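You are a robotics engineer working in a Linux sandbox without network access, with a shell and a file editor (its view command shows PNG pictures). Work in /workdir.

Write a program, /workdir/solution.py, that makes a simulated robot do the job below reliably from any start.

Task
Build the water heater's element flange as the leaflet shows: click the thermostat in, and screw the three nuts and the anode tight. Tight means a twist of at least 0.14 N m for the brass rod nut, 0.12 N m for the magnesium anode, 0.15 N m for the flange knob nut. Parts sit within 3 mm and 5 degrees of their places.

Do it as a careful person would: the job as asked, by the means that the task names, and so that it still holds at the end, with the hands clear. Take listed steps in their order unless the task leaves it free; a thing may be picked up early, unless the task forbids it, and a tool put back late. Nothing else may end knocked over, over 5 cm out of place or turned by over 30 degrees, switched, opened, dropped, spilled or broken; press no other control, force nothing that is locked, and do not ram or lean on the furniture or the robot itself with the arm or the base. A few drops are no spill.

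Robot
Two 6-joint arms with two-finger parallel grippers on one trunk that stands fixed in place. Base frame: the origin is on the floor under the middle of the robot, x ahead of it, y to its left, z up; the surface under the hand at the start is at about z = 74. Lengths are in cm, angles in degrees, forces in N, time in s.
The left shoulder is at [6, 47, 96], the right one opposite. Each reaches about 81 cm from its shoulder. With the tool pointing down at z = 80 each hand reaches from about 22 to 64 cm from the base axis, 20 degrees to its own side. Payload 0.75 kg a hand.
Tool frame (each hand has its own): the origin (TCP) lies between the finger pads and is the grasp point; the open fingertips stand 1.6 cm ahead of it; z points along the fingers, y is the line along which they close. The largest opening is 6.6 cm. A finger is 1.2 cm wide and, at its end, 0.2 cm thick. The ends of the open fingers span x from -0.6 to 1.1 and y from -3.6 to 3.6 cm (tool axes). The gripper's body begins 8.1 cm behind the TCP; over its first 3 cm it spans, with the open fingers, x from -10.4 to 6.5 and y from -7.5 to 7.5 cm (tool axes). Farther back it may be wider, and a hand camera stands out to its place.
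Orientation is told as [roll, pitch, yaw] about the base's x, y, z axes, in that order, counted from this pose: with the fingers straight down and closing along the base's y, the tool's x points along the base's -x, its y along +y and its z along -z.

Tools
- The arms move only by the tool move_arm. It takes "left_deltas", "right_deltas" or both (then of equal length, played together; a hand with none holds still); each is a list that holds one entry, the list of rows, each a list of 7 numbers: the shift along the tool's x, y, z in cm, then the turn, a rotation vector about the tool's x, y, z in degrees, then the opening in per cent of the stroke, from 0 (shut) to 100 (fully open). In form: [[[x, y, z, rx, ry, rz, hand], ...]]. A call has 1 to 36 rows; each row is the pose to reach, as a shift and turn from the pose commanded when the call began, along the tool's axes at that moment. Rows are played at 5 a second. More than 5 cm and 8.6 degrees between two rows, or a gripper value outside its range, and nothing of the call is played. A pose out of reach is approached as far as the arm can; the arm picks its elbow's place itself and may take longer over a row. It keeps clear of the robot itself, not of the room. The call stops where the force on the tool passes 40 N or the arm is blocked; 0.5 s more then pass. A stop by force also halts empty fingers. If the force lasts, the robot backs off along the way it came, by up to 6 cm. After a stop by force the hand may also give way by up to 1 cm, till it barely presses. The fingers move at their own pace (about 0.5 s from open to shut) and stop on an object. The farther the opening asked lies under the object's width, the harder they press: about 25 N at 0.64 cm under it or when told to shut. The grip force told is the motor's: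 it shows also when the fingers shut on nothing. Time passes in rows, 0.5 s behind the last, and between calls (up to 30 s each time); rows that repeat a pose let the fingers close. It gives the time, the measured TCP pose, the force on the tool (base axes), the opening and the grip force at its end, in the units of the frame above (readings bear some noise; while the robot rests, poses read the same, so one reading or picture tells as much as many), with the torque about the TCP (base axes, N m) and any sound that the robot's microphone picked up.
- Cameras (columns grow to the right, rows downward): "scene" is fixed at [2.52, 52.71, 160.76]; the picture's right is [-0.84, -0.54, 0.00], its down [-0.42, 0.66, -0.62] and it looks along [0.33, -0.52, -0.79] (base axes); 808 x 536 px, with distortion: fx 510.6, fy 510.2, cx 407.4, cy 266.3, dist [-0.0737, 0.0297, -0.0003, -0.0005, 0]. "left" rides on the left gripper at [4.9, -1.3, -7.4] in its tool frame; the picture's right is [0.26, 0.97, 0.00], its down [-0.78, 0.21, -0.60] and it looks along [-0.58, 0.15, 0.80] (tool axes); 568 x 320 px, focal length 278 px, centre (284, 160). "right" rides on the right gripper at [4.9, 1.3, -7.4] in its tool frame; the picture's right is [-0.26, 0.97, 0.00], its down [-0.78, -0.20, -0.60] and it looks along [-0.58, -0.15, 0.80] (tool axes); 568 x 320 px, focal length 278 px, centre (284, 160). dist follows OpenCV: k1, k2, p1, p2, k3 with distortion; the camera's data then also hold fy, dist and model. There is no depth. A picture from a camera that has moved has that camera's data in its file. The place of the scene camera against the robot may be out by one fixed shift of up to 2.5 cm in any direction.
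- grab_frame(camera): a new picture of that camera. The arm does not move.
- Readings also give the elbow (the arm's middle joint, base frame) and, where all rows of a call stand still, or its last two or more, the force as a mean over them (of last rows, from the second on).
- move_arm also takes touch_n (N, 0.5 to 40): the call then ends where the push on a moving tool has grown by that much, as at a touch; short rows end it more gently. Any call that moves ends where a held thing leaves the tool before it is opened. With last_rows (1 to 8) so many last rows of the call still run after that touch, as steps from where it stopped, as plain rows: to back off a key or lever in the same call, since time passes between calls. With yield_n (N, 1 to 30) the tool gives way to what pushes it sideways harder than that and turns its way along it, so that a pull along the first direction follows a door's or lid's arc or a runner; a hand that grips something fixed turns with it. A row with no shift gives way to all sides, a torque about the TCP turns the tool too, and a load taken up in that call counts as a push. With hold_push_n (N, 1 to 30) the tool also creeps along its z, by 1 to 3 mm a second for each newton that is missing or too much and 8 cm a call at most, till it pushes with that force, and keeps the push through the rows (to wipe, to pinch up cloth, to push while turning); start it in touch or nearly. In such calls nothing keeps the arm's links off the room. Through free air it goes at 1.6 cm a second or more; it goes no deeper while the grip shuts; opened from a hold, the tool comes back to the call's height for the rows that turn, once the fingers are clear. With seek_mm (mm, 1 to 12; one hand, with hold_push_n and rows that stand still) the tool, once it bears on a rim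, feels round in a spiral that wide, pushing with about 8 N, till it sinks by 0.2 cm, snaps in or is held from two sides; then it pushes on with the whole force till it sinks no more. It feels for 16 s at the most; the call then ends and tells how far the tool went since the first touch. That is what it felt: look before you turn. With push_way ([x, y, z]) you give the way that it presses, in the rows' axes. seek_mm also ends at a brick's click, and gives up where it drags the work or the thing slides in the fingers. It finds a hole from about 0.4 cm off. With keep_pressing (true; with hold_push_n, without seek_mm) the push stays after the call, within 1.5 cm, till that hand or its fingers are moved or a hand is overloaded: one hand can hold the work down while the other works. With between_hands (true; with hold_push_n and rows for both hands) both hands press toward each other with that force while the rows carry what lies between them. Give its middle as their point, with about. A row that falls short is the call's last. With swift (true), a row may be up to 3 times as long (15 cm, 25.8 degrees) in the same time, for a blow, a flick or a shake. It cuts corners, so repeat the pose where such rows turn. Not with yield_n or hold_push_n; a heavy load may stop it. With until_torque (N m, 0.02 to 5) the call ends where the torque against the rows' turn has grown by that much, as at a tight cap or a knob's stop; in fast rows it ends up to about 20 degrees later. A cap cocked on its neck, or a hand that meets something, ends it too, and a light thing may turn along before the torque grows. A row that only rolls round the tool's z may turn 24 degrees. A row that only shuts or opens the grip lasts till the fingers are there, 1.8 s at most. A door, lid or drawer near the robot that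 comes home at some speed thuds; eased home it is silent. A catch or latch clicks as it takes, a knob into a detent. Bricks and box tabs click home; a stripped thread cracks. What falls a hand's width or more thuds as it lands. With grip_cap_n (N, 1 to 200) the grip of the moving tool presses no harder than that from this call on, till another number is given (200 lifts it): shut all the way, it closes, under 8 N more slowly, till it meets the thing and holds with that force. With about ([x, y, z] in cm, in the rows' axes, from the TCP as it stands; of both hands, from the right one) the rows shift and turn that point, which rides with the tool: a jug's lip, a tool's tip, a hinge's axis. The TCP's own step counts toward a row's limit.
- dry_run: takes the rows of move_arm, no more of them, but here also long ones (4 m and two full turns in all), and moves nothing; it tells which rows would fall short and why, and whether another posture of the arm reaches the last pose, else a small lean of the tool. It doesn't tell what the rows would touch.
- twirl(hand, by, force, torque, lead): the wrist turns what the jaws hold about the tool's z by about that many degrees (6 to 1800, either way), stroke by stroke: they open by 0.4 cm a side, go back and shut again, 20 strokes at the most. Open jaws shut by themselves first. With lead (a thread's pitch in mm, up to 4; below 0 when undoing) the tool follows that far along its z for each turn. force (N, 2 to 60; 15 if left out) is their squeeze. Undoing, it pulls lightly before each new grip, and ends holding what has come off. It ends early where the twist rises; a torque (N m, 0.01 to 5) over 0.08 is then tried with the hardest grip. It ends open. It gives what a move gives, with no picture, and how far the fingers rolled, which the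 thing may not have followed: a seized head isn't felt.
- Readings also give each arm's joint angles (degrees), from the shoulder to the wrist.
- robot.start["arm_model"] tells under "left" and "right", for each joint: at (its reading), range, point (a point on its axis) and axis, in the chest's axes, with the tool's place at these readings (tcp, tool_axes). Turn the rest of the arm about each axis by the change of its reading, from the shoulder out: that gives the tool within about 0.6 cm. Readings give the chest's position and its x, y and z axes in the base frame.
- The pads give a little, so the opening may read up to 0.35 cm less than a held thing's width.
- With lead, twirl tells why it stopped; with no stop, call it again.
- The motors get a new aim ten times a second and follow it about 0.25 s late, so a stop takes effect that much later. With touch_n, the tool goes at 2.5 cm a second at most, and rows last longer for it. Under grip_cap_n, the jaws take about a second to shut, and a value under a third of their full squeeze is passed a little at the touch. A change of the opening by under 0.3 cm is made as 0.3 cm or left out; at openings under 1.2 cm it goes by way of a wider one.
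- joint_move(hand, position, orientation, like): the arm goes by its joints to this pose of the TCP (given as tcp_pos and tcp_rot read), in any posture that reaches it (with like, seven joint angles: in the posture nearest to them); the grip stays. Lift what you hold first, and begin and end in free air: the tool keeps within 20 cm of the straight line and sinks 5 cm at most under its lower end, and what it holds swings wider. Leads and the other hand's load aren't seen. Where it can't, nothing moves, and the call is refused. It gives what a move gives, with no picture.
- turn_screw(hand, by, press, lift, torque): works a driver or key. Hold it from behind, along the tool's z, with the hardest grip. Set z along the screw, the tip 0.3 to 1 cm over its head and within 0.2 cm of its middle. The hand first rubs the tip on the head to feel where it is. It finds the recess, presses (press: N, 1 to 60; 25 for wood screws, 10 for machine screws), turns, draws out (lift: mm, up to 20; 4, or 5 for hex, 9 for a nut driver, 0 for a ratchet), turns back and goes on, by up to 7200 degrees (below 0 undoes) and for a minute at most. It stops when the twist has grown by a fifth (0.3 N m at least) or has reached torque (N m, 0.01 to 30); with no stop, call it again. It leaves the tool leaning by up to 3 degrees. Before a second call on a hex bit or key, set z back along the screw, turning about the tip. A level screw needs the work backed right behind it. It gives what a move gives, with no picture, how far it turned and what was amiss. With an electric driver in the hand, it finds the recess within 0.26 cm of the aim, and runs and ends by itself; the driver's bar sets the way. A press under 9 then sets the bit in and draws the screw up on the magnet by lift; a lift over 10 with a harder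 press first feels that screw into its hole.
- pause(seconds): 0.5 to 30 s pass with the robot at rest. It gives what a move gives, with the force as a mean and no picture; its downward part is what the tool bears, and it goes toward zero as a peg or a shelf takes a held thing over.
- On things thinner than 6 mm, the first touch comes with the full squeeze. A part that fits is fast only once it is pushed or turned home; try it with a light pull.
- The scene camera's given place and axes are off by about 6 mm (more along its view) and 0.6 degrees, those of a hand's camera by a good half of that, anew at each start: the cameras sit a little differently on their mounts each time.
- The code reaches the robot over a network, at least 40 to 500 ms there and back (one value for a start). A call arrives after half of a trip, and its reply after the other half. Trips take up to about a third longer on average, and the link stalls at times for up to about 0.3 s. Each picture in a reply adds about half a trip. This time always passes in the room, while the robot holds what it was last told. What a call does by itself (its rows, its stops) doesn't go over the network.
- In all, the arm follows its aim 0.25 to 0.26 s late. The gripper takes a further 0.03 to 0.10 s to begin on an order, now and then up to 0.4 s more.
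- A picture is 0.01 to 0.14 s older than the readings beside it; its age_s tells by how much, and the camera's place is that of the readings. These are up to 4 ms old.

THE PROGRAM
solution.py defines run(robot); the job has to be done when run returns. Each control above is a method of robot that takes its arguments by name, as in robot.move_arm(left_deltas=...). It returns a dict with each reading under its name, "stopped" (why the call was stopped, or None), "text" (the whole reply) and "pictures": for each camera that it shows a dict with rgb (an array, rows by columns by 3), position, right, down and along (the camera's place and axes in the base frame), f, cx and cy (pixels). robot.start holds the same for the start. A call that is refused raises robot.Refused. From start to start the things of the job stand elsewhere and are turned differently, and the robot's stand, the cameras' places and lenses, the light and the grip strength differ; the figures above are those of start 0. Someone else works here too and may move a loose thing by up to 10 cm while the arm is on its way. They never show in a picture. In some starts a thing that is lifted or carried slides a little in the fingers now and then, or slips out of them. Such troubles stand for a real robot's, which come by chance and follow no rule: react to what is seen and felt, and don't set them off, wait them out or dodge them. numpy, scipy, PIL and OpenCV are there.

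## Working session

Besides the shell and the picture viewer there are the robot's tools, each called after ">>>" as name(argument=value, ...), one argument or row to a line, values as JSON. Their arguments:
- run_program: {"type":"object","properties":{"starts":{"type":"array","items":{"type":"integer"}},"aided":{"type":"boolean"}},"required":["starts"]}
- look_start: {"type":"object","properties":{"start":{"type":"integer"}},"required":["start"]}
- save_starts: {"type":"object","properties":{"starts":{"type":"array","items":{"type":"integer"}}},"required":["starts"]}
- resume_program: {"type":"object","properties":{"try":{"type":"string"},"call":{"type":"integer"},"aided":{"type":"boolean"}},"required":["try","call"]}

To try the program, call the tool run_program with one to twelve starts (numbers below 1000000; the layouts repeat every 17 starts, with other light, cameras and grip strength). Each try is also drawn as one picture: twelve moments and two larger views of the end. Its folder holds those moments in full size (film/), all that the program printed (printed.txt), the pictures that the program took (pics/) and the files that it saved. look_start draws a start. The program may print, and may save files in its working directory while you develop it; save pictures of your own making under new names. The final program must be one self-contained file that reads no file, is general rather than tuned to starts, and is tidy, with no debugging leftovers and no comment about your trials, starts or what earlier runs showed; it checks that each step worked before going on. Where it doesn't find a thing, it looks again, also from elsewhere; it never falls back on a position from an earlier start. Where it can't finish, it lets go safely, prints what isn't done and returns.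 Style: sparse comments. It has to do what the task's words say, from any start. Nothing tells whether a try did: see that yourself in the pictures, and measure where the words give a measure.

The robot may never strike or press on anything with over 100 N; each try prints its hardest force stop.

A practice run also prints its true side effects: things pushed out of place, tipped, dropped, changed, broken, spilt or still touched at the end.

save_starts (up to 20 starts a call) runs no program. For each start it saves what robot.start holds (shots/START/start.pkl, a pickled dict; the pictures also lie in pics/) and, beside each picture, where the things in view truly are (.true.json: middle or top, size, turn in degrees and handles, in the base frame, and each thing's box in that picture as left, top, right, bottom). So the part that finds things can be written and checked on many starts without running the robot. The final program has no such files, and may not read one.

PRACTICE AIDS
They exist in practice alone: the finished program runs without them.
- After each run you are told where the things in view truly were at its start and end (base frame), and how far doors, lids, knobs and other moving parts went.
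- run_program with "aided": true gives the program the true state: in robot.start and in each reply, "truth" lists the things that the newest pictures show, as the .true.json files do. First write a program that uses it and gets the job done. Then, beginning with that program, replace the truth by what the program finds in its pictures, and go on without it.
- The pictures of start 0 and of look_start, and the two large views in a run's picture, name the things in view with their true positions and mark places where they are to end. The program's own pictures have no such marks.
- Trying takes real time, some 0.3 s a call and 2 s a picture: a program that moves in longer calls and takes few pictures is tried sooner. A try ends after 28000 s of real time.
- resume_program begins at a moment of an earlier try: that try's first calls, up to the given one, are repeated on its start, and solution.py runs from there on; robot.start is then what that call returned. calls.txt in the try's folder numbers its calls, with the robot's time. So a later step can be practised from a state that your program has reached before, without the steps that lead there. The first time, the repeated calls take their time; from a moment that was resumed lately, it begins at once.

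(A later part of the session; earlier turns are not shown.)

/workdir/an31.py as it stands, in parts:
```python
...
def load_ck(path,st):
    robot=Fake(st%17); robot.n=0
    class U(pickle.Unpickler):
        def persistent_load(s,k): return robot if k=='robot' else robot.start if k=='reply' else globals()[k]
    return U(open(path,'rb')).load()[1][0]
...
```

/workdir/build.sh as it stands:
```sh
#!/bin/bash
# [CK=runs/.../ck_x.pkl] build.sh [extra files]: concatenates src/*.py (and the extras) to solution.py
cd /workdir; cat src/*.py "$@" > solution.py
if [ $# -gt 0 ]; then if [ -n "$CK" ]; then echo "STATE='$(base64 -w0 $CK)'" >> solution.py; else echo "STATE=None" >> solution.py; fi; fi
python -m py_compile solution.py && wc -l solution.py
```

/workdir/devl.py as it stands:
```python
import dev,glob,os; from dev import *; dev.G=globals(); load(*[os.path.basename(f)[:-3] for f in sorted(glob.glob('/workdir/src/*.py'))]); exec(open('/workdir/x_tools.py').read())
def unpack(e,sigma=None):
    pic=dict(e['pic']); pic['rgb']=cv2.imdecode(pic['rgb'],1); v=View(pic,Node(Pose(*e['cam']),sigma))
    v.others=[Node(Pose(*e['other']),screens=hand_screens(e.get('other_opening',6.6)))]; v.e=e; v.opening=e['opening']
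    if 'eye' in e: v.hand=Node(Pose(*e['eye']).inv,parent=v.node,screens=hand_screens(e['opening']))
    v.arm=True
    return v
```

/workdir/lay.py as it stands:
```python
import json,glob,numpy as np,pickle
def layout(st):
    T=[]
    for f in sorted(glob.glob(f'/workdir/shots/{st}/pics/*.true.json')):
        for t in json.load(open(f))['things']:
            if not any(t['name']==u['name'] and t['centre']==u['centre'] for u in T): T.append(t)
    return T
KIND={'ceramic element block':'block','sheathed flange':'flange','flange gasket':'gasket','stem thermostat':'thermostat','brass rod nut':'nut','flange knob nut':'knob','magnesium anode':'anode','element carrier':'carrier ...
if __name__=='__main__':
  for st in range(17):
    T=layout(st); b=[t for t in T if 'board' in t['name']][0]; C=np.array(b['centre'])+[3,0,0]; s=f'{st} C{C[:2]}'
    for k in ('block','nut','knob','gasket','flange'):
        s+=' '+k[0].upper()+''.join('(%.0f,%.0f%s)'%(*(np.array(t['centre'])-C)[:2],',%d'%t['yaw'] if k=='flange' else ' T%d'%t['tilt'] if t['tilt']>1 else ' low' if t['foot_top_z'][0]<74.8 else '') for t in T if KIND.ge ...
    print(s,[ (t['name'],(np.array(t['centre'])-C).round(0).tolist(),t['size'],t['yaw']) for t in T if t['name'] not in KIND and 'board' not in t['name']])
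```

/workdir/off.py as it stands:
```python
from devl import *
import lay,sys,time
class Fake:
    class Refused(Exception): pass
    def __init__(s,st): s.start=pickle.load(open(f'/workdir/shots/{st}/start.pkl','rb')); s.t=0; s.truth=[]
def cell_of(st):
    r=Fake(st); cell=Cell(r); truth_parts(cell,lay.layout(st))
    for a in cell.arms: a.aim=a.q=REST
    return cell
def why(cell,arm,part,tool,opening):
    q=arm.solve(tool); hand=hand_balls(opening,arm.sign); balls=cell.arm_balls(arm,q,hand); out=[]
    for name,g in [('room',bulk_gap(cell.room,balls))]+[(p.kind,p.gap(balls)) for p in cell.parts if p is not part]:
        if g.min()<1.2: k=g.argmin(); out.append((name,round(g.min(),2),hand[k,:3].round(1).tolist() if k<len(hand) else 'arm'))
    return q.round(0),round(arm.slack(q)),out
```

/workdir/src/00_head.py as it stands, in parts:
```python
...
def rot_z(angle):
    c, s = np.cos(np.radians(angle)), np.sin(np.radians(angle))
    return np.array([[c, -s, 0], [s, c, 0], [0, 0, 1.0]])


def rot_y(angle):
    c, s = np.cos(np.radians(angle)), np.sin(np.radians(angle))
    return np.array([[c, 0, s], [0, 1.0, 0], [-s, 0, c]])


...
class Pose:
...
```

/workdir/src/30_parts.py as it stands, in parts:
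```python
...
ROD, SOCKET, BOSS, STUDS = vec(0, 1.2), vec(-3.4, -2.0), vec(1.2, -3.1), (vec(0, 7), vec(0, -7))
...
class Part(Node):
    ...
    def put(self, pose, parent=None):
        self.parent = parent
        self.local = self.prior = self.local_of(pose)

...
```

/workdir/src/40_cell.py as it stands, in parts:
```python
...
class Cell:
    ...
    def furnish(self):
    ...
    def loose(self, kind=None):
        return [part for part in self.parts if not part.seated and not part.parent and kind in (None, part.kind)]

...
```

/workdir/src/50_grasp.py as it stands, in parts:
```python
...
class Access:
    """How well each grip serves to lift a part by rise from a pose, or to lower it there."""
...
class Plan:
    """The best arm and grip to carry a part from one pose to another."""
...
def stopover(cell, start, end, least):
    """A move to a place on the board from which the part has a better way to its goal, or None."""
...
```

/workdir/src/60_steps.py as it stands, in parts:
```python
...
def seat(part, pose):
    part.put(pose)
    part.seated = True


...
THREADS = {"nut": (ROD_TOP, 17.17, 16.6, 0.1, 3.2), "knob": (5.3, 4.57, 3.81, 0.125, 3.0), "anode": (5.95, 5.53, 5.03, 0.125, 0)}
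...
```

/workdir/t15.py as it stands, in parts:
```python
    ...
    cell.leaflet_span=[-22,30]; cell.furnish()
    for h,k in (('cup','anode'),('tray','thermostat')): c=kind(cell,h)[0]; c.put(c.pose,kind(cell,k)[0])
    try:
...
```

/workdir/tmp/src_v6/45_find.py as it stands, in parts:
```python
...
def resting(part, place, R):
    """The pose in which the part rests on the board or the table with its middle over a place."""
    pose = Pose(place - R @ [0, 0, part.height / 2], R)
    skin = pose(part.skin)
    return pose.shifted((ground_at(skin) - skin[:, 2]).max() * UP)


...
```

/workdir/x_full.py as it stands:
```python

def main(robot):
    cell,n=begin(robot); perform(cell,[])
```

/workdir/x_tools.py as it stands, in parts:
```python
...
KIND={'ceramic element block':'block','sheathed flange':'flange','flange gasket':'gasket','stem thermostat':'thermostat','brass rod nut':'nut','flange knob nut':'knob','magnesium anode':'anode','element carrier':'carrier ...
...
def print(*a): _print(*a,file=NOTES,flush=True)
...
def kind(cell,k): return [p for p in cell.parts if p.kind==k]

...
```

```bash
cd /workdir && cat > t16.py <<'EOF'
# lying parts: planner over all yaws
from off import *
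import sys
for st in map(int,sys.argv[1:]):
    for t in lay.layout(st):
        k=KIND.get(t['name'])
        if k and k!='carrier' and t['tilt']>60: break
    print(st,k,t['centre'],t['yaw'],t['tilt'])
    for dy in (0,90,180,270):
        cell=cell_of(st); cell.leaflet_span=[-22,30]; cell.furnish()
        for h,kk in (('cup','anode'),('tray','thermostat')): c=kind(cell,h)[0]; c.put(c.pose,kind(cell,kk)[0])
        gone=['thermostat','block']+(['nut','flange','gasket'] if k=='knob' else [])
        tray=kind(cell,'tray')[0]; tray.put(tray.pose); tray.seated=True
        for n,b in enumerate(kind(cell,'block')): seat(b,Pose([*ROD,3.6+2.6*n]))
        seat(kind(cell,'thermostat')[0],Pose([*SOCKET,1]))
        if k=='knob':
            seat(kind(cell,'nut')[0],Pose([*ROD,16.6])); seat(kind(cell,'flange')[0],Pose([0,0,3.5])); seat(kind(cell,'gasket')[0],Pose([0,0,3.75]))
        p=min(cell.loose(k),key=lambda p:np.linalg.norm(p.middle+cell.C-t['centre'])); p.put(resting(p,p.middle,rot_z(t['yaw']+dy)@rot_y(90)))
        out=[]
        for axis in (STUDS if k=='knob' else [ROD]):
            entry,caught=THREADS[k][:2]; goal=Pose([*axis,caught],rot_z(90)); t0=time.time()
            start,end=Access(cell,p,p.pose),Access(cell,p,goal,entry+3.2-goal.p[2]); plan=Plan(start,end,0.1)
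            s='%.2f'%plan.score
            if plan.score<0.4:
                m=stopover(cell,start,end,plan.score+0.15*bool(plan.arm)); s+=' stop %s'%(m and '%.2f %s lean %.0f'%(m.score,m.goal.p,m.goal.lean))
            out.append(s+' %.0fs'%(time.time()-t0))
        print('  ',dy,p.middle,out,flush=True)
EOF
(timeout 550 python t16.py 6 8 > tmp/a.txt 2>&1 &) ; timeout 550 python t16.py 11 14; sleep 5; cat tmp/a.txt
```

```text
11 nut [31.0, 24.5, 75.2] 97.0 90
6 knob [19.3, -2.8, 75.2] -92.0 90
Traceback (most recent call last):
  File "/workdir/t16.py", line 27, in <module>
    print('  ',dy,p.middle,out,flush=True)
    ~~~~~^^^^^^^^^^^^^^^^^^^^^^^^^^^^^^^^^
TypeError: print() got an unexpected keyword argument 'flush'Traceback (most recent call last):
  File "/workdir/t16.py", line 27, in <module>
    print('  ',dy,p.middle,out,flush=True)
    ~~~~~^^^^^^^^^^^^^^^^^^^^^^^^^^^^^^^^^
TypeError: print() got an unexpected keyword argument 'flush'
```

```bash
cd /workdir && sed -i 's/^import sys$/import sys; from builtins import print/' t16.py && (timeout 550 python t16.py 6 8 > tmp/a.txt 2>&1 &) ; timeout 550 python t16.py 11 14; sleep 5; cat tmp/a.txt
```

```text
11 nut [31.0, 24.5, 75.2] 97.0 90
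   0 [-22.5   22.     0.35] ['0.10 stop None 1s']
   90 [-22.5   22.     0.35] ['0.59 1s']
   180 [-22.5   22.     0.35] ['0.10 stop None 1s']
   270 [-22.5   22.     0.35] ['0.63 0s']
14 knob [24.9, -26.0, 75.2] 104.0 90
   0 [-23.6 -28.5   0.4] ['0.10 stop 0.27 [-17.3  -11.04   1.3 ] lean 90 4s', '0.10 stop 0.27 [-17.9 -18.    1.3] lean 90 3s']
   90 [-23.6 -28.5   0.4] ['0.10 stop 0.65 [-17.3  -11.04   1.3 ] lean 90 4s', '0.10 stop 0.65 [-17.9 -18.    1.3] lean 90 3s']
   180 [-23.6 -28.5   0.4] ['0.10 stop 0.27 [-17.3  -11.04   1.3 ] lean 90 4s', '0.10 stop 0.27 [-17.9 -18.    1.3] lean 90 2s']
   270 [-23.6 -28.5   0.4] ['0.10 stop 0.82 [-16.7 -10.    0. ] lean 0 4s', '0.83 1s']
6 knob [19.3, -2.8, 75.2] -92.0 90
   0 [-24.2  -5.3   0.4] ['0.10 stop None 2s', '0.10 stop None 2s']
   90 [-24.2  -5.3   0.4] ['0.60 1s', '0.79 1s']
   180 [-24.2  -5.3   0.4] ['0.10 stop None 2s', '0.10 stop None 2s']
   270 [-24.2  -5.3   0.4] ['0.10 stop None 2s', '0.10 stop None 2s']
8 knob [67.0, -27.0, 75.2] -97.0 90
   0 [ 18.5 -24.5   0.4] ['0.10 stop None 1s', '0.10 stop None 1s']
   90 [ 18.5 -24.5   0.4] ['0.10 stop None 1s', '0.10 stop None 1s']
   180 [ 18.5 -24.5   0.4] ['0.10 stop None 1s', '0.10 stop None 1s']
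   270 [ 18.5 -24.5   0.4] ['0.10 stop None 1s', '0.10 stop None 1s']
```

```bash
cd /workdir && ls runs | tail -15; cat > t17.py <<'EOF'
from off import *
from an31 import load_ck
import glob
from builtins import print
for f in sorted(glob.glob('runs/029_*/ck_finding*.pkl')):
    try:
        c=load_ck(f); c=c[0] if isinstance(c,(tuple,list)) else c
        print(f,c.leaflet_span)
    except Exception as e: print(f,e)
for st in range(17):
    for t in lay.layout(st):
        if 'leaflet' in t['name']: 
            b=[u for u in lay.layout(st) if 'board' in u['name']][0]
            print(st,np.array(t['centre'])-[b['centre'][0]+3,b['centre'][1],74.9],t.get('size'),t['yaw'])
EOF
python t17.py 2>&1 | tail -32; sed -n 1,25p an31.py
```

```text
028_start54
028_start59
028_start61
028_start62
028_start64
028_start66
029_start68
029_start69
029_start73
029_start75
029_start76
029_start77
029_start78
029_start80
029_start83
runs/029_start68/ck_finding_the_carrier.pkl load_ck() missing 1 required positional argument: 'st'
runs/029_start69/ck_finding_the_carrier.pkl load_ck() missing 1 required positional argument: 'st'
runs/029_start73/ck_finding_the_carrier.pkl load_ck() missing 1 required positional argument: 'st'
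runs/029_start75/ck_finding_the_carrier.pkl load_ck() missing 1 required positional argument: 'st'
runs/029_start76/ck_finding_the_carrier.pkl load_ck() missing 1 required positional argument: 'st'
runs/029_start77/ck_finding_the_carrier.pkl load_ck() missing 1 required positional argument: 'st'
runs/029_start78/ck_finding_the_carrier.pkl load_ck() missing 1 required positional argument: 'st'
runs/029_start80/ck_finding_the_carrier.pkl load_ck() missing 1 required positional argument: 'st'
runs/029_start83/ck_finding_the_carrier.pkl load_ck() missing 1 required positional argument: 'st'
1 [30.2  6.3 12.4] [42.0, 19.3, 26.5] -96.0
2 [30.5  8.5 12.4] [42.0, 19.3, 26.5] -99.0
6 [27.4 -4.5 12.4] [42.0, 19.3, 26.5] -92.0
8 [27.9  7.  12.4] [42.0, 19.3, 26.5] -94.0
14 [31.   4.9 12.4] [42.0, 19.3, 26.5] -94.0
15 [30.1 -8.3 12.4] [42.0, 19.3, 26.5] -96.0
from off import *
import io
def load_ck(path,st):
    robot=Fake(st%17); robot.n=0
    class U(pickle.Unpickler):
        def persistent_load(s,k): return robot if k=='robot' else robot.start if k=='reply' else globals()[k]
    return U(open(path,'rb')).load()[1][0]
def tool_sigma(cell,arm,q):
    class V: pass
    v=V(); v.arm=arm; v.q=np.array(q,float); eye=arm.eye; pose,J=cell.camera_model(v)
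    S=J@cell.doubt@J.T; return np.sqrt(np.diag(S))
if __name__=='__main__':
  for st,q in ((37,[15.6,31.6,101.7,92.8,46.1,-123.7]),(46,[15.5,29.9,101.7,78.5,52.4,-119.5]),(43,[57.2,18.2,114.7,-79,60.2,120.2])):
    cell=load_ck(f'runs/027_start{st}/ck_finding_the_carrier.pkl',st); a=cell.arms[1]
    print(st,tool_sigma(cell,a,q),tool_sigma(cell,a,[40,33,60,42,51,-49]),'\n',cell.errors[18:],'\n',np.sqrt(np.diag(cell.doubt))[18:])
    L=pickle.load(open(f'runs/027_start{st}/log.pkl','rb'))
    for (n,k,kw,r),(n2,k2,kw2,r2) in zip(L,L[1:36]):
        if k2=='grab_frame' and kw2['camera']=='right': print('   ',np.array(r['right_joint angles'])[[0,1,3,4,5,6]])
```

```bash
cd /workdir && cat > t17.py <<'EOF'
from off import *
from an31 import load_ck
import glob
from builtins import print
for f in sorted(glob.glob('runs/029_*/ck_finding*.pkl')):
    st=int(f.split('start')[1].split('/')[0]); c=load_ck(f,st); print(st,st%17,c.leaflet_span)
EOF
python t17.py 2>&1 | tail -32; grep -n "plan\|seen" runs/029_start76/notes.txt | head; ./build.sh x_tools.py x_full.py
```

```text
68 0 [-27, 21]
69 1 [-18, 32]
73 5 [-32, 17]
75 7 [-30, 20]
76 8 [-19, 32]
77 9 [-27, 23]
78 10 [-18, 32]
80 12 [-25, 24]
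83 15 [-32, 17]
8:  81 #42/3 seen 0.78 err [-0.06 -0.16 -0.07] yaw 1.2/0.0 lean 0.4/0 [  1.97 -21.62  -0.07]
9:  81 #42/3 plan flange 0.45 right 70 60 70.00 [0.  0.  3.5]
32: 150 #88/26 seen 0.66 err [-0.08 -0.21  0.07] yaw -7.4/-7.0 lean 90.0/90 [ 17.23 -24.56   0.37]
33: 150 #88/26 plan knob 0.53 right 0 135 -30.00 [ -1.74 -15.4    1.3 ]
40: 190 #108/32 seen 0.69 err [-0.08 -0.25  0.13] yaw -26.8/-31.0 lean 90.0/90 [ -1.65 -15.91   1.33]
41: 190 #108/32 plan knob 0.60 right 0 70 90.00 [ 0.   -7.    4.57]
2110 solution.py
```

>>> run_program(
  starts=[85,86,87,88,89,90,91,93,95,96,99,100],
  aided=true,
)

```text
start 85: the program ran to its end; ended at 1627 s after 730 calls; force stops 0; side effects: none; picture: runs/030_start85/film.png
truly, at the start (base frame, cm): ceramic element block middle [56.4, 29.4, 76.2], turned 129.0 degrees; ceramic element block middle [23.7, 3.9, 76.2], turned -37.0 degrees; ceramic element block middle [28.7, 36.1, 76.2], turned -136.0 degrees; ceramic element block middle [53.0, 20.3, 76.2], turned 147.0 degrees; ceramic element block middle [46.0, 40.2, 76.2], turned 49.0 degrees; sheathed flange middle [45.5, -19.0, 82.7], turned -90.0 degrees; flange gasket middle [32.8, -39.6, 75.5], turned -108.0 degrees; stem thermostat middle [34.5, 36.5, 81.1], turned -90.0 degrees; brass rod nut middle [45.9, 28.6, 75.6], turned 14.0 degrees; flange knob nut middle [24.8, -14.8, 76.1], turned 125.0 degrees; flange knob nut middle [32.5, -25.7, 76.1], turned -97.0 degrees; magnesium anode middle [50.5, -33.5, 84.2], turned -90.0 degrees; element carrier middle [43.5, 2.5, 83.8], turned -90.0 degrees; heater flange work board middle [40.5, 2.5, 76.7], turned -90.0 degrees
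truly, at the end (base frame, cm): sheathed flange middle [44.0, 2.7, 86.3], turned -89.0 degrees; flange gasket middle [43.9, 2.6, 79.4], turned -160.0 degrees; flange knob nut middle [43.8, 9.8, 80.0], turned 19.0 degrees; flange knob nut middle [44.2, -4.2, 80.0], turned -129.0 degrees; magnesium anode middle [50.5, -33.5, 84.2], turned -90.0 degrees
CRASH
sim 1626.0 calls 730

start 86: the program ran to its end; ended at 1674 s after 760 calls; force stops 0; side effects: none; picture: runs/030_start86/film.png
truly, at the start (base frame, cm): ceramic element block middle [58.8, 32.4, 76.2], turned 56.0 degrees; ceramic element block middle [26.9, 4.3, 76.0], turned -36.0 degrees; ceramic element block middle [46.4, 40.6, 76.2], turned -153.0 degrees; ceramic element block middle [56.7, 21.3, 76.2], turned 71.0 degrees; ceramic element block middle [47.6, 30.1, 76.2], turned 47.0 degrees; sheathed flange middle [50.5, -19.0, 82.7], turned -90.0 degrees; flange gasket middle [30.6, -22.9, 75.5], turned 142.0 degrees; stem thermostat middle [39.5, 36.5, 81.1], turned -90.0 degrees; brass rod nut middle [61.0, 3.4, 75.6], turned -76.0 degrees; flange knob nut middle [28.5, 16.1, 76.1], turned 110.0 degrees; flange knob nut middle [32.3, -39.8, 76.1], turned 64.0 degrees; magnesium anode middle [55.5, -33.5, 84.2], turned -90.0 degrees; heater flange work board middle [45.5, 2.5, 76.7], turned -90.0 degrees; element carrier middle [48.5, 2.5, 83.8], turned -90.0 degrees
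truly, at the end (base frame, cm): sheathed flange middle [48.1, 2.1, 86.3], turned -92.0 degrees; flange gasket middle [48.2, 2.1, 79.4], turned 59.0 degrees; stem thermostat middle [44.6, 0.3, 82.2], turned -93.0 degrees; flange knob nut middle [48.4, 9.1, 80.0], turned 68.0 degrees; flange knob nut middle [47.8, -4.9, 80.0], turned 102.0 degrees; magnesium anode middle [49.2, -1.1, 89.2], turned 2.0 degrees
sim 1673.5 calls 760

start 87: the program ran to its end; ended at 1685 s after 790 calls; force stops 0; side effects: none; picture: runs/030_start87/film.png
truly, at the start (base frame, cm): ceramic element block middle [36.1, 42.3, 76.2], turned 99.0 degrees; ceramic element block middle [30.8, -0.3, 76.2], turned 159.0 degrees; ceramic element block middle [38.1, 19.4, 76.2], turned -114.0 degrees; ceramic element block middle [34.1, 28.4, 76.2], turned -105.0 degrees; ceramic element block middle [28.1, 37.0, 76.2], turned 58.0 degrees; sheathed flange middle [46.0, -18.1, 82.7], turned 103.0 degrees; flange gasket middle [38.4, -42.8, 75.5], turned -11.0 degrees; stem thermostat middle [34.5, 36.5, 81.1], turned -90.0 degrees; brass rod nut middle [55.0, 35.7, 75.6], turned 38.0 degrees; flange knob nut middle [23.8, 9.5, 76.1], turned -147.0 degrees; flange knob nut middle [23.5, -28.7, 76.1], turned -145.0 degrees; magnesium anode middle [50.5, -33.5, 84.2], turned -90.0 degrees; element carrier middle [43.5, 2.5, 83.8], turned -90.0 degrees; heater flange work board middle [40.5, 2.5, 76.7], turned -90.0 degrees; element flange leaflet middle [74.0, 11.0, 87.3], turned -99.0 degrees
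truly, at the end (base frame, cm): sheathed flange middle [43.4, 2.3, 86.3], turned -91.0 degrees; flange gasket middle [43.5, 2.3, 79.4], turned 157.0 degrees; flange knob nut middle [43.4, 9.4, 80.0], turned 133.0 degrees; flange knob nut middle [43.3, -4.6, 80.0], turned 33.0 degrees; magnesium anode middle [44.6, -0.8, 89.2], turned 0.0 degrees
sim 1684.5 calls 790

start 88: the program ran to its end; ended at 2000 s after 984 calls; force stops 0; side effects: flange anode is still touched; picture: runs/030_start88/film.png
truly, at the start (base frame, cm): ceramic element block middle [36.2, 16.1, 76.2], turned 178.0 degrees; ceramic element block middle [42.2, 27.4, 76.2], turned 12.0 degrees; ceramic element block middle [63.7, 30.9, 76.2], turned -74.0 degrees; ceramic element block middle [37.0, 36.4, 76.2], turned -39.0 degrees; ceramic element block middle [31.1, 23.9, 75.8], turned -9.0 degrees; sheathed flange middle [55.5, -19.0, 82.7], turned -90.0 degrees; flange gasket middle [54.8, -43.7, 75.3], turned 134.0 degrees; stem thermostat middle [44.5, 36.5, 81.1], turned -90.0 degrees; brass rod nut middle [40.2, 6.9, 75.6], turned -176.0 degrees; flange knob nut middle [65.2, -32.4, 76.1], turned -68.0 degrees; flange knob nut middle [44.4, 0.4, 76.1], turned -177.0 degrees; magnesium anode middle [60.5, -33.5, 84.2], turned -90.0 degrees; heater flange work board middle [50.5, 2.5, 76.7], turned -90.0 degrees; element carrier middle [53.5, 2.5, 83.8], turned -90.0 degrees
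truly, at the end (base frame, cm): sheathed flange middle [53.1, 2.0, 86.3], turned -94.0 degrees; flange gasket middle [53.1, 2.1, 79.4], turned -73.0 degrees; stem thermostat middle [49.5, 0.3, 82.2], turned -94.0 degrees; flange knob nut middle [52.5, -4.9, 80.0], turned 106.0 degrees; flange knob nut middle [53.5, 9.1, 80.0], turned -16.0 degrees; magnesium anode middle [54.1, -1.2, 89.3], turned -180.0 degrees; heater flange work board middle [50.5, 2.5, 76.7], turned -90.0 degrees; element carrier middle [53.0, 2.1, 83.8], turned -94.0 degrees; element flange leaflet middle [83.0, 6.0, 87.3], turned -95.0 degrees
CRASH
sim 2000.3 calls 984

start 89: the program ran to its end; ended at 2002 s after 835 calls; force stops 0; side effects: none; picture: runs/030_start89/film.png
truly, at the start (base frame, cm): ceramic element block middle [37.4, -8.2, 76.2], turned -3.0 degrees; ceramic element block middle [56.9, 33.2, 76.2], turned 131.0 degrees; ceramic element block middle [32.7, 29.0, 76.2], turned -8.0 degrees; ceramic element block middle [57.3, 23.7, 76.2], turned 65.0 degrees; ceramic element block middle [48.1, 40.1, 76.2], turned 6.0 degrees; sheathed flange middle [49.2, -23.1, 82.7], turned 1.0 degrees; flange gasket middle [45.7, -42.8, 75.5], turned 41.0 degrees; stem thermostat middle [44.5, 31.5, 81.1], turned -90.0 degrees; brass rod nut middle [60.4, 15.9, 75.6], turned 130.0 degrees; flange knob nut middle [37.8, -21.7, 76.1], turned 132.0 degrees; flange knob nut middle [40.8, -1.3, 76.1], turned 99.0 degrees; magnesium anode middle [60.5, -38.5, 84.2], turned -90.0 degrees; heater flange work board middle [50.5, -2.5, 76.7], turned -90.0 degrees; element carrier middle [53.5, -2.5, 83.8], turned -90.0 degrees
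truly, at the end (base frame, cm): sheathed flange middle [53.4, -2.7, 86.3], turned -91.0 degrees; flange gasket middle [53.4, -2.7, 79.4], turned -139.0 degrees; stem thermostat middle [49.9, -4.6, 82.2], turned -90.0 degrees; flange knob nut middle [53.2, -9.6, 80.0], turned 141.0 degrees; flange knob nut middle [53.4, 4.4, 80.0], turned -42.0 degrees; magnesium anode middle [54.6, -5.8, 89.2], turned 0.0 degrees; heater flange work board middle [50.5, -2.5, 76.7], turned -90.0 degrees; element carrier middle [53.3, -2.6, 83.8], turned -91.0 degrees; element flange leaflet middle [85.3, -0.6, 87.3], turned -93.0 degrees
CRASH
sim 2002.2 calls 835

start 90: the program ran to its end; ended at 1492 s after 755 calls; force stops 0; side effects: none; picture: runs/030_start90/film.png
truly, at the start (base frame, cm): ceramic element block middle [52.1, 34.6, 76.2], turned 19.0 degrees; ceramic element block middle [45.8, 41.8, 76.2], turned 0.0 degrees; ceramic element block middle [60.9, 4.1, 76.2], turned -123.0 degrees; ceramic element block middle [39.2, 28.5, 76.2], turned -170.0 degrees; ceramic element block middle [29.8, 10.2, 76.2], turned -119.0 degrees; sheathed flange middle [50.5, -19.0, 82.7], turned -90.0 degrees; flange gasket middle [40.5, -38.5, 75.5], turned -105.0 degrees; stem thermostat middle [39.5, 36.5, 81.1], turned -90.0 degrees; brass rod nut middle [35.4, 44.7, 75.6], turned 58.0 degrees; flange knob nut middle [34.9, 3.4, 76.1], turned 153.0 degrees; magnesium anode middle [55.5, -33.5, 84.2], turned -90.0 degrees; heater flange work board middle [45.5, 2.5, 76.7], turned -90.0 degrees; element carrier middle [48.5, 2.5, 83.8], turned -90.0 degrees
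truly, at the end (base frame, cm): sheathed flange middle [48.4, 2.5, 86.3], turned -91.0 degrees; flange gasket middle [48.4, 2.5, 79.4], turned -158.0 degrees; stem thermostat middle [45.0, 0.4, 82.1], turned -91.0 degrees; flange knob nut middle [48.5, 9.4, 80.0], turned -60.0 degrees; flange knob nut middle [48.4, -4.6, 80.0], turned -142.0 degrees; magnesium anode middle [49.5, -0.6, 89.2], turned -4.0 degrees
sim 1492.3 calls 755

start 91: the program ran to its end; ended at 2007 s after 867 calls; force stops 0; side effects: flange anode is still touched; picture: runs/030_start91/film.png
truly, at the start (base frame, cm): ceramic element block middle [24.4, 22.1, 76.2], turned 90.0 degrees; ceramic element block middle [25.9, 40.1, 76.2], turned 65.0 degrees; ceramic element block middle [32.6, 7.9, 76.2], turned -170.0 degrees; ceramic element block middle [48.8, 34.4, 76.2], turned 88.0 degrees; ceramic element block middle [39.9, 37.9, 76.2], turned 73.0 degrees; sheathed flange middle [45.5, -19.0, 82.7], turned -90.0 degrees; flange gasket middle [39.6, -37.0, 75.5], turned 143.0 degrees; stem thermostat middle [34.5, 36.5, 81.1], turned -90.0 degrees; brass rod nut middle [39.1, 31.6, 75.6], turned 173.0 degrees; flange knob nut middle [19.3, -2.8, 75.2], turned -92.0 degrees; flange knob nut middle [29.4, -4.7, 76.1], turned 131.0 degrees; magnesium anode middle [50.5, -33.5, 84.2], turned -90.0 degrees; heater flange work board middle [40.5, 2.5, 76.7], turned -90.0 degrees; element carrier middle [43.5, 2.5, 83.8], turned -90.0 degrees
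truly, at the end (base frame, cm): sheathed flange middle [42.9, 2.4, 86.3], turned -89.0 degrees; flange gasket middle [43.0, 2.4, 79.4], turned 103.0 degrees; stem thermostat middle [39.6, 0.4, 82.2], turned -88.0 degrees; flange knob nut middle [43.1, -4.5, 80.0], turned 43.0 degrees; flange knob nut middle [42.8, 9.5, 80.0], turned -21.0 degrees; magnesium anode middle [44.1, -0.7, 89.4], turned 4.0 degrees; heater flange work board middle [40.5, 2.5, 76.7], turned -90.0 degrees; element carrier middle [42.9, 2.5, 83.8], turned -89.0 degrees; element flange leaflet middle [70.9, -2.0, 87.3], turned -92.0 degrees
CRASH
sim 2006.4 calls 867

start 93: the program ran to its end; ended at 1513 s after 766 calls; force stops 0; side effects: none; picture: runs/030_start93/film.png
truly, at the start (base frame, cm): ceramic element block middle [43.8, 37.4, 76.2], turned 131.0 degrees; ceramic element block middle [32.3, -9.9, 76.2], turned 155.0 degrees; ceramic element block middle [29.3, 33.6, 76.2], turned 128.0 degrees; ceramic element block middle [38.2, 11.0, 76.2], turned -81.0 degrees; ceramic element block middle [51.2, 31.6, 76.2], turned 21.0 degrees; sheathed flange middle [50.5, -24.0, 82.7], turned -90.0 degrees; flange gasket middle [33.0, -37.8, 75.5], turned 43.0 degrees; stem thermostat middle [39.5, 31.5, 81.1], turned -90.0 degrees; brass rod nut middle [36.6, 4.3, 75.6], turned -93.0 degrees; flange knob nut middle [46.9, 14.4, 76.1], turned -114.0 degrees; flange knob nut middle [67.0, -27.0, 75.2], turned -97.0 degrees; magnesium anode middle [55.5, -38.5, 84.2], turned -90.0 degrees; heater flange work board middle [45.5, -2.5, 76.7], turned -90.0 degrees; element carrier middle [48.5, -2.5, 83.8], turned -90.0 degrees
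truly, at the end (base frame, cm): sheathed flange middle [48.2, -2.7, 86.3], turned -92.0 degrees; flange gasket middle [48.2, -2.8, 79.4], turned 12.0 degrees; stem thermostat middle [44.7, -4.6, 82.2], turned -93.0 degrees; flange knob nut middle [48.5, 4.2, 80.0], turned 9.0 degrees; flange knob nut middle [47.9, -9.8, 80.0], turned -108.0 degrees; magnesium anode middle [49.3, -5.8, 89.2], turned 0.0 degrees
sim 1513.4 calls 766

start 95: the program ran to its end; ended at 1871 s after 764 calls; force stops 0; side effects: none; picture: runs/030_start95/film.png
truly, at the start (base frame, cm): ceramic element block middle [49.6, 38.4, 76.2], turned 35.0 degrees; ceramic element block middle [38.8, 0.3, 76.2], turned 92.0 degrees; ceramic element block middle [62.1, -1.3, 76.2], turned 84.0 degrees; ceramic element block middle [27.7, 34.1, 76.2], turned -31.0 degrees; ceramic element block middle [33.1, 41.9, 76.2], turned -108.0 degrees; sheathed flange middle [52.5, -17.9, 82.7], turned 164.0 degrees; flange gasket middle [30.8, -22.0, 75.5], turned -68.0 degrees; stem thermostat middle [39.5, 36.5, 81.1], turned -90.0 degrees; brass rod nut middle [49.8, 22.2, 75.6], turned -169.0 degrees; flange knob nut middle [32.4, -32.0, 76.1], turned 78.0 degrees; flange knob nut middle [31.8, 0.8, 76.1], turned -99.0 degrees; magnesium anode middle [55.5, -33.5, 84.2], turned -90.0 degrees; heater flange work board middle [45.5, 2.5, 76.7], turned -90.0 degrees; element carrier middle [48.5, 2.5, 83.8], turned -90.0 degrees
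truly, at the end (base frame, cm): sheathed flange middle [48.7, 2.7, 86.3], turned -90.0 degrees; flange gasket middle [48.7, 2.6, 79.4], turned -158.0 degrees; stem thermostat middle [45.2, 0.6, 82.1], turned -90.0 degrees; flange knob nut middle [48.6, -4.4, 80.0], turned 50.0 degrees; flange knob nut middle [48.7, 9.6, 80.0], turned -169.0 degrees; magnesium anode middle [49.9, -0.4, 89.2], turned -11.0 degrees
sim 1871.1 calls 764

start 96: the program ran to its end; ended at 1599 s after 822 calls; force stops 0; side effects: none; picture: runs/030_start96/film.png
truly, at the start (base frame, cm): ceramic element block middle [55.8, 19.8, 76.2], turned 42.0 degrees; ceramic element block middle [65.8, 11.7, 76.2], turned 10.0 degrees; ceramic element block middle [37.2, 38.7, 76.2], turned -18.0 degrees; ceramic element block middle [56.7, 39.1, 76.2], turned -47.0 degrees; ceramic element block middle [37.5, 8.8, 76.2], turned 25.0 degrees; sheathed flange middle [58.4, -19.5, 82.7], turned -78.0 degrees; flange gasket middle [37.8, -27.8, 75.5], turned 79.0 degrees; stem thermostat middle [44.5, 36.5, 81.1], turned -90.0 degrees; brass rod nut middle [31.0, 24.5, 75.2], turned 97.0 degrees; flange knob nut middle [33.8, -7.9, 76.1], turned -167.0 degrees; flange knob nut middle [55.8, -42.2, 76.1], turned -123.0 degrees; magnesium anode middle [60.5, -33.5, 84.2], turned -90.0 degrees; heater flange work board middle [50.5, 2.5, 76.7], turned -90.0 degrees; element carrier middle [53.5, 2.5, 83.8], turned -90.0 degrees
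truly, at the end (base frame, cm): sheathed flange middle [53.6, 2.3, 86.3], turned -91.0 degrees; flange gasket middle [53.6, 2.2, 79.4], turned 11.0 degrees; flange knob nut middle [53.6, 9.4, 80.0], turned 95.0 degrees; flange knob nut middle [53.4, -4.6, 80.0], turned 20.0 degrees; magnesium anode middle [54.7, -0.8, 89.2], turned -5.0 degrees
sim 1599.2 calls 822

start 99: the program ran to its end; ended at 1657 s after 794 calls; force stops 0; side effects: none; picture: runs/030_start99/film.png
truly, at the start (base frame, cm): ceramic element block middle [38.5, 27.8, 76.2], turned -87.0 degrees; ceramic element block middle [45.9, 25.4, 76.2], turned 58.0 degrees; ceramic element block middle [26.4, 26.3, 75.9], turned 132.0 degrees; ceramic element block middle [36.8, 6.0, 76.2], turned 78.0 degrees; ceramic element block middle [48.5, 36.5, 76.2], turned 22.0 degrees; sheathed flange middle [42.5, -18.9, 82.7], turned -3.0 degrees; flange gasket middle [37.5, -38.4, 75.5], turned 6.0 degrees; stem thermostat middle [39.5, 36.5, 81.1], turned -90.0 degrees; brass rod nut middle [29.8, 5.2, 75.6], turned 157.0 degrees; flange knob nut middle [36.9, -0.8, 76.1], turned -96.0 degrees; flange knob nut middle [24.9, -26.0, 75.2], turned 104.0 degrees; magnesium anode middle [55.5, -33.5, 84.2], turned -90.0 degrees; heater flange work board middle [45.5, 2.5, 76.7], turned -90.0 degrees; element carrier middle [48.5, 2.5, 83.8], turned -90.0 degrees
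truly, at the end (base frame, cm): sheathed flange middle [48.4, 2.5, 86.3], turned -90.0 degrees; flange gasket middle [48.4, 2.5, 79.4], turned -41.0 degrees; stem thermostat middle [45.0, 0.5, 82.2], turned -90.0 degrees; flange knob nut middle [48.3, -4.6, 80.0], turned 125.0 degrees; flange knob nut middle [48.4, 9.4, 80.0], turned 64.0 degrees; magnesium anode middle [49.6, -0.6, 89.2], turned -7.0 degrees
sim 1657.3 calls 794

start 100: the program ran to its end; ended at 1853 s after 803 calls; force stops 0; side effects: none; picture: runs/030_start100/film.png
truly, at the start (base frame, cm): ceramic element block middle [31.7, 13.2, 76.2], turned -147.0 degrees; ceramic element block middle [60.9, -1.5, 76.2], turned 123.0 degrees; ceramic element block middle [54.9, 36.9, 76.2], turned 138.0 degrees; ceramic element block middle [61.9, 20.5, 76.2], turned 81.0 degrees; ceramic element block middle [49.3, 26.9, 76.2], turned 82.0 degrees; sheathed flange middle [50.5, -19.0, 82.7], turned -90.0 degrees; flange gasket middle [37.9, -38.0, 75.5], turned 148.0 degrees; stem thermostat middle [39.5, 36.5, 81.1], turned -90.0 degrees; brass rod nut middle [39.7, 0.1, 75.6], turned -4.0 degrees; flange knob nut middle [32.3, 1.1, 76.1], turned -95.0 degrees; flange knob nut middle [28.0, -23.8, 76.1], turned 157.0 degrees; magnesium anode middle [55.5, -33.5, 84.2], turned -90.0 degrees; element carrier middle [48.5, 2.5, 83.8], turned -90.0 degrees; heater flange work board middle [45.5, 2.5, 76.7], turned -90.0 degrees
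truly, at the end (base frame, cm): sheathed flange middle [48.4, 2.4, 86.3], turned -91.0 degrees; flange gasket middle [48.4, 2.4, 79.4], turned 105.0 degrees; stem thermostat middle [44.9, 0.4, 82.2], turned -91.0 degrees; flange knob nut middle [48.5, 9.3, 80.0], turned 109.0 degrees; flange knob nut middle [48.2, -4.7, 80.0], turned -70.0 degrees; magnesium anode middle [49.5, -0.7, 89.2], turned -10.0 degrees
sim 1852.5 calls 803
```

```bash
cd /workdir && for s in 85 86 87 88 89 90 91 93 95 96 99 100; do echo "== $s: $(grep '=====' runs/030_start$s/notes.txt | awk '{printf "%s%s:%d ", substr($2,1,3), ($3 ~ /^[0-9]$/ ? $3:""), $NF}')"; grep -h "TROUBLE\|While backing\|Error" runs/030_start$s/notes.txt | cut -c1-150; done
```

```text
== 85: fin:0 the:85 blo1:141 blo2:212 blo3:275 blo4:329 blo5:394 rod:448 fla:702 gas:788 kno:877 kno:1100 ste:0 
 465 #220/75 TROUBLE the nut is not where it was
1240 #542/189 TROUBLE the right arm stopped: stopped in row 14 (right hand): the held thing left the tool; the commanded pose is now the measured one
1254 #552/192 TROUBLE the knob does not show on its thread
1262 #558/195 TROUBLE the knob does not show on its thread
1336 #589/196 TROUBLE no knob was found
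1395 #617/197 TROUBLE no knob was found
1452 #645/198 TROUBLE no knob was found
1510 #673/199 TROUBLE no knob was found
1568 #701/200 TROUBLE no knob was found
1626 #729/201 TROUBLE no knob was found
== 86: fin:0 the:84 blo1:144 blo2:213 blo3:296 blo4:356 blo5:409 rod:471 fla:712 gas:783 kno:855 kno:1073 ano:1263 
== 87: fin:0 the:84 blo1:135 blo2:198 blo3:246 blo4:296 blo5:360 rod:416 fla:635 gas:767 kno:860 kno:1081 ano:1210 
 430 #234/79 TROUBLE the nut is not where it was
== 88: fin:0 the:79 blo1:187 blo2:258 blo3:311 blo4:367 blo5:425 rod:478 fla:762 gas:861 kno:939 kno:1147 ano:1756 ste:0 
1414 #715/248 TROUBLE the anode does not go on
1637 #831/291 TROUBLE the knob does not show on its thread
    if s.t>LIMIT: raise TimeoutError('sim limit')
TimeoutError: sim limit
== 89: fin:0 the:85 blo1:194 blo2:254 blo3:322 blo4:387 blo5:469 rod:548 fla:804 gas:993 kno:1074 kno:1266 ano:1438 
 893 #394/120 TROUBLE the right arm stopped: stopped in row 4 (right hand): the held thing left the tool; the commanded pose is now the measured one
1870 #788/240 TROUBLE the anode does not get tight
    if s.t>LIMIT: raise TimeoutError('sim limit')
TimeoutError: sim limit
== 90: fin:0 the:72 blo1:113 blo2:167 blo3:214 blo4:287 blo5:338 rod:400 fla:628 gas:737 kno:816 kno:996 ano:1166 
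 224 #132/39 TROUBLE the block is not where it was
== 91: fin:0 the:88 blo1:195 blo2:282 blo3:407 blo4:483 blo5:572 rod:658 fla:1038 gas:1136 kno:1226 kno:1562 ano:1824 
 323 #141/37 TROUBLE the left arm stopped: stopped in row 9 (left hand): the held thing left the tool; the commanded pose is now the measured one
 499 #232/73 TROUBLE the block is not where it was
 906 #403/126 TROUBLE the right arm stopped: stopped in row 6 (right hand): the held thing left the tool; the commanded pose is now the measured one
    if s.t>LIMIT: raise TimeoutError('sim limit')
TimeoutError: sim limit
== 93: fin:0 the:77 blo1:123 blo2:204 blo3:267 blo4:343 blo5:391 rod:459 fla:638 gas:708 kno:761 kno:969 ano:1155 
 147 #80/14 TROUBLE the left arm stopped: stopped in row 5 (left hand): the held thing left the tool; the commanded pose is now the measured one
 286 #167/46 TROUBLE the grip missed the block
== 95: fin:0 the:87 blo1:145 blo2:218 blo3:296 blo4:362 blo5:423 rod:492 fla:672 gas:800 kno:867 kno:1093 ano:1353 
== 96: fin:0 the:66 blo1:109 blo2:159 blo3:215 blo4:267 blo5:316 rod:365 fla:587 gas:816 kno:895 kno:1122 ano:1277 
 621 #343/116 TROUBLE the right arm stopped: stopped in row 5 (right hand): the arm was blocked; the commanded pose is now the measured one
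 692 #392/137 TROUBLE the flange does not go down
While backing off: the right arm stopped: stopped in row 18 (right hand): the arm was blocked; the commanded pose is now the measured one
1082 #590/205 TROUBLE the grip missed the knob
== 99: fin:0 the:77 blo1:123 blo2:180 blo3:252 blo4:306 blo5:368 rod:416 fla:637 gas:754 kno:848 kno:1143 ano:1279 
 788 #414/136 TROUBLE the right arm stopped: stopped in row 4 (right hand): the held thing left the tool; the commanded pose is now the measured one
 865 #460/156 TROUBLE the knob is not where it was
== 100: fin:0 the:87 blo1:200 blo2:267 blo3:336 blo4:387 blo5:442 rod:509 fla:742 gas:871 kno:957 kno:1252 ano:1411 
```

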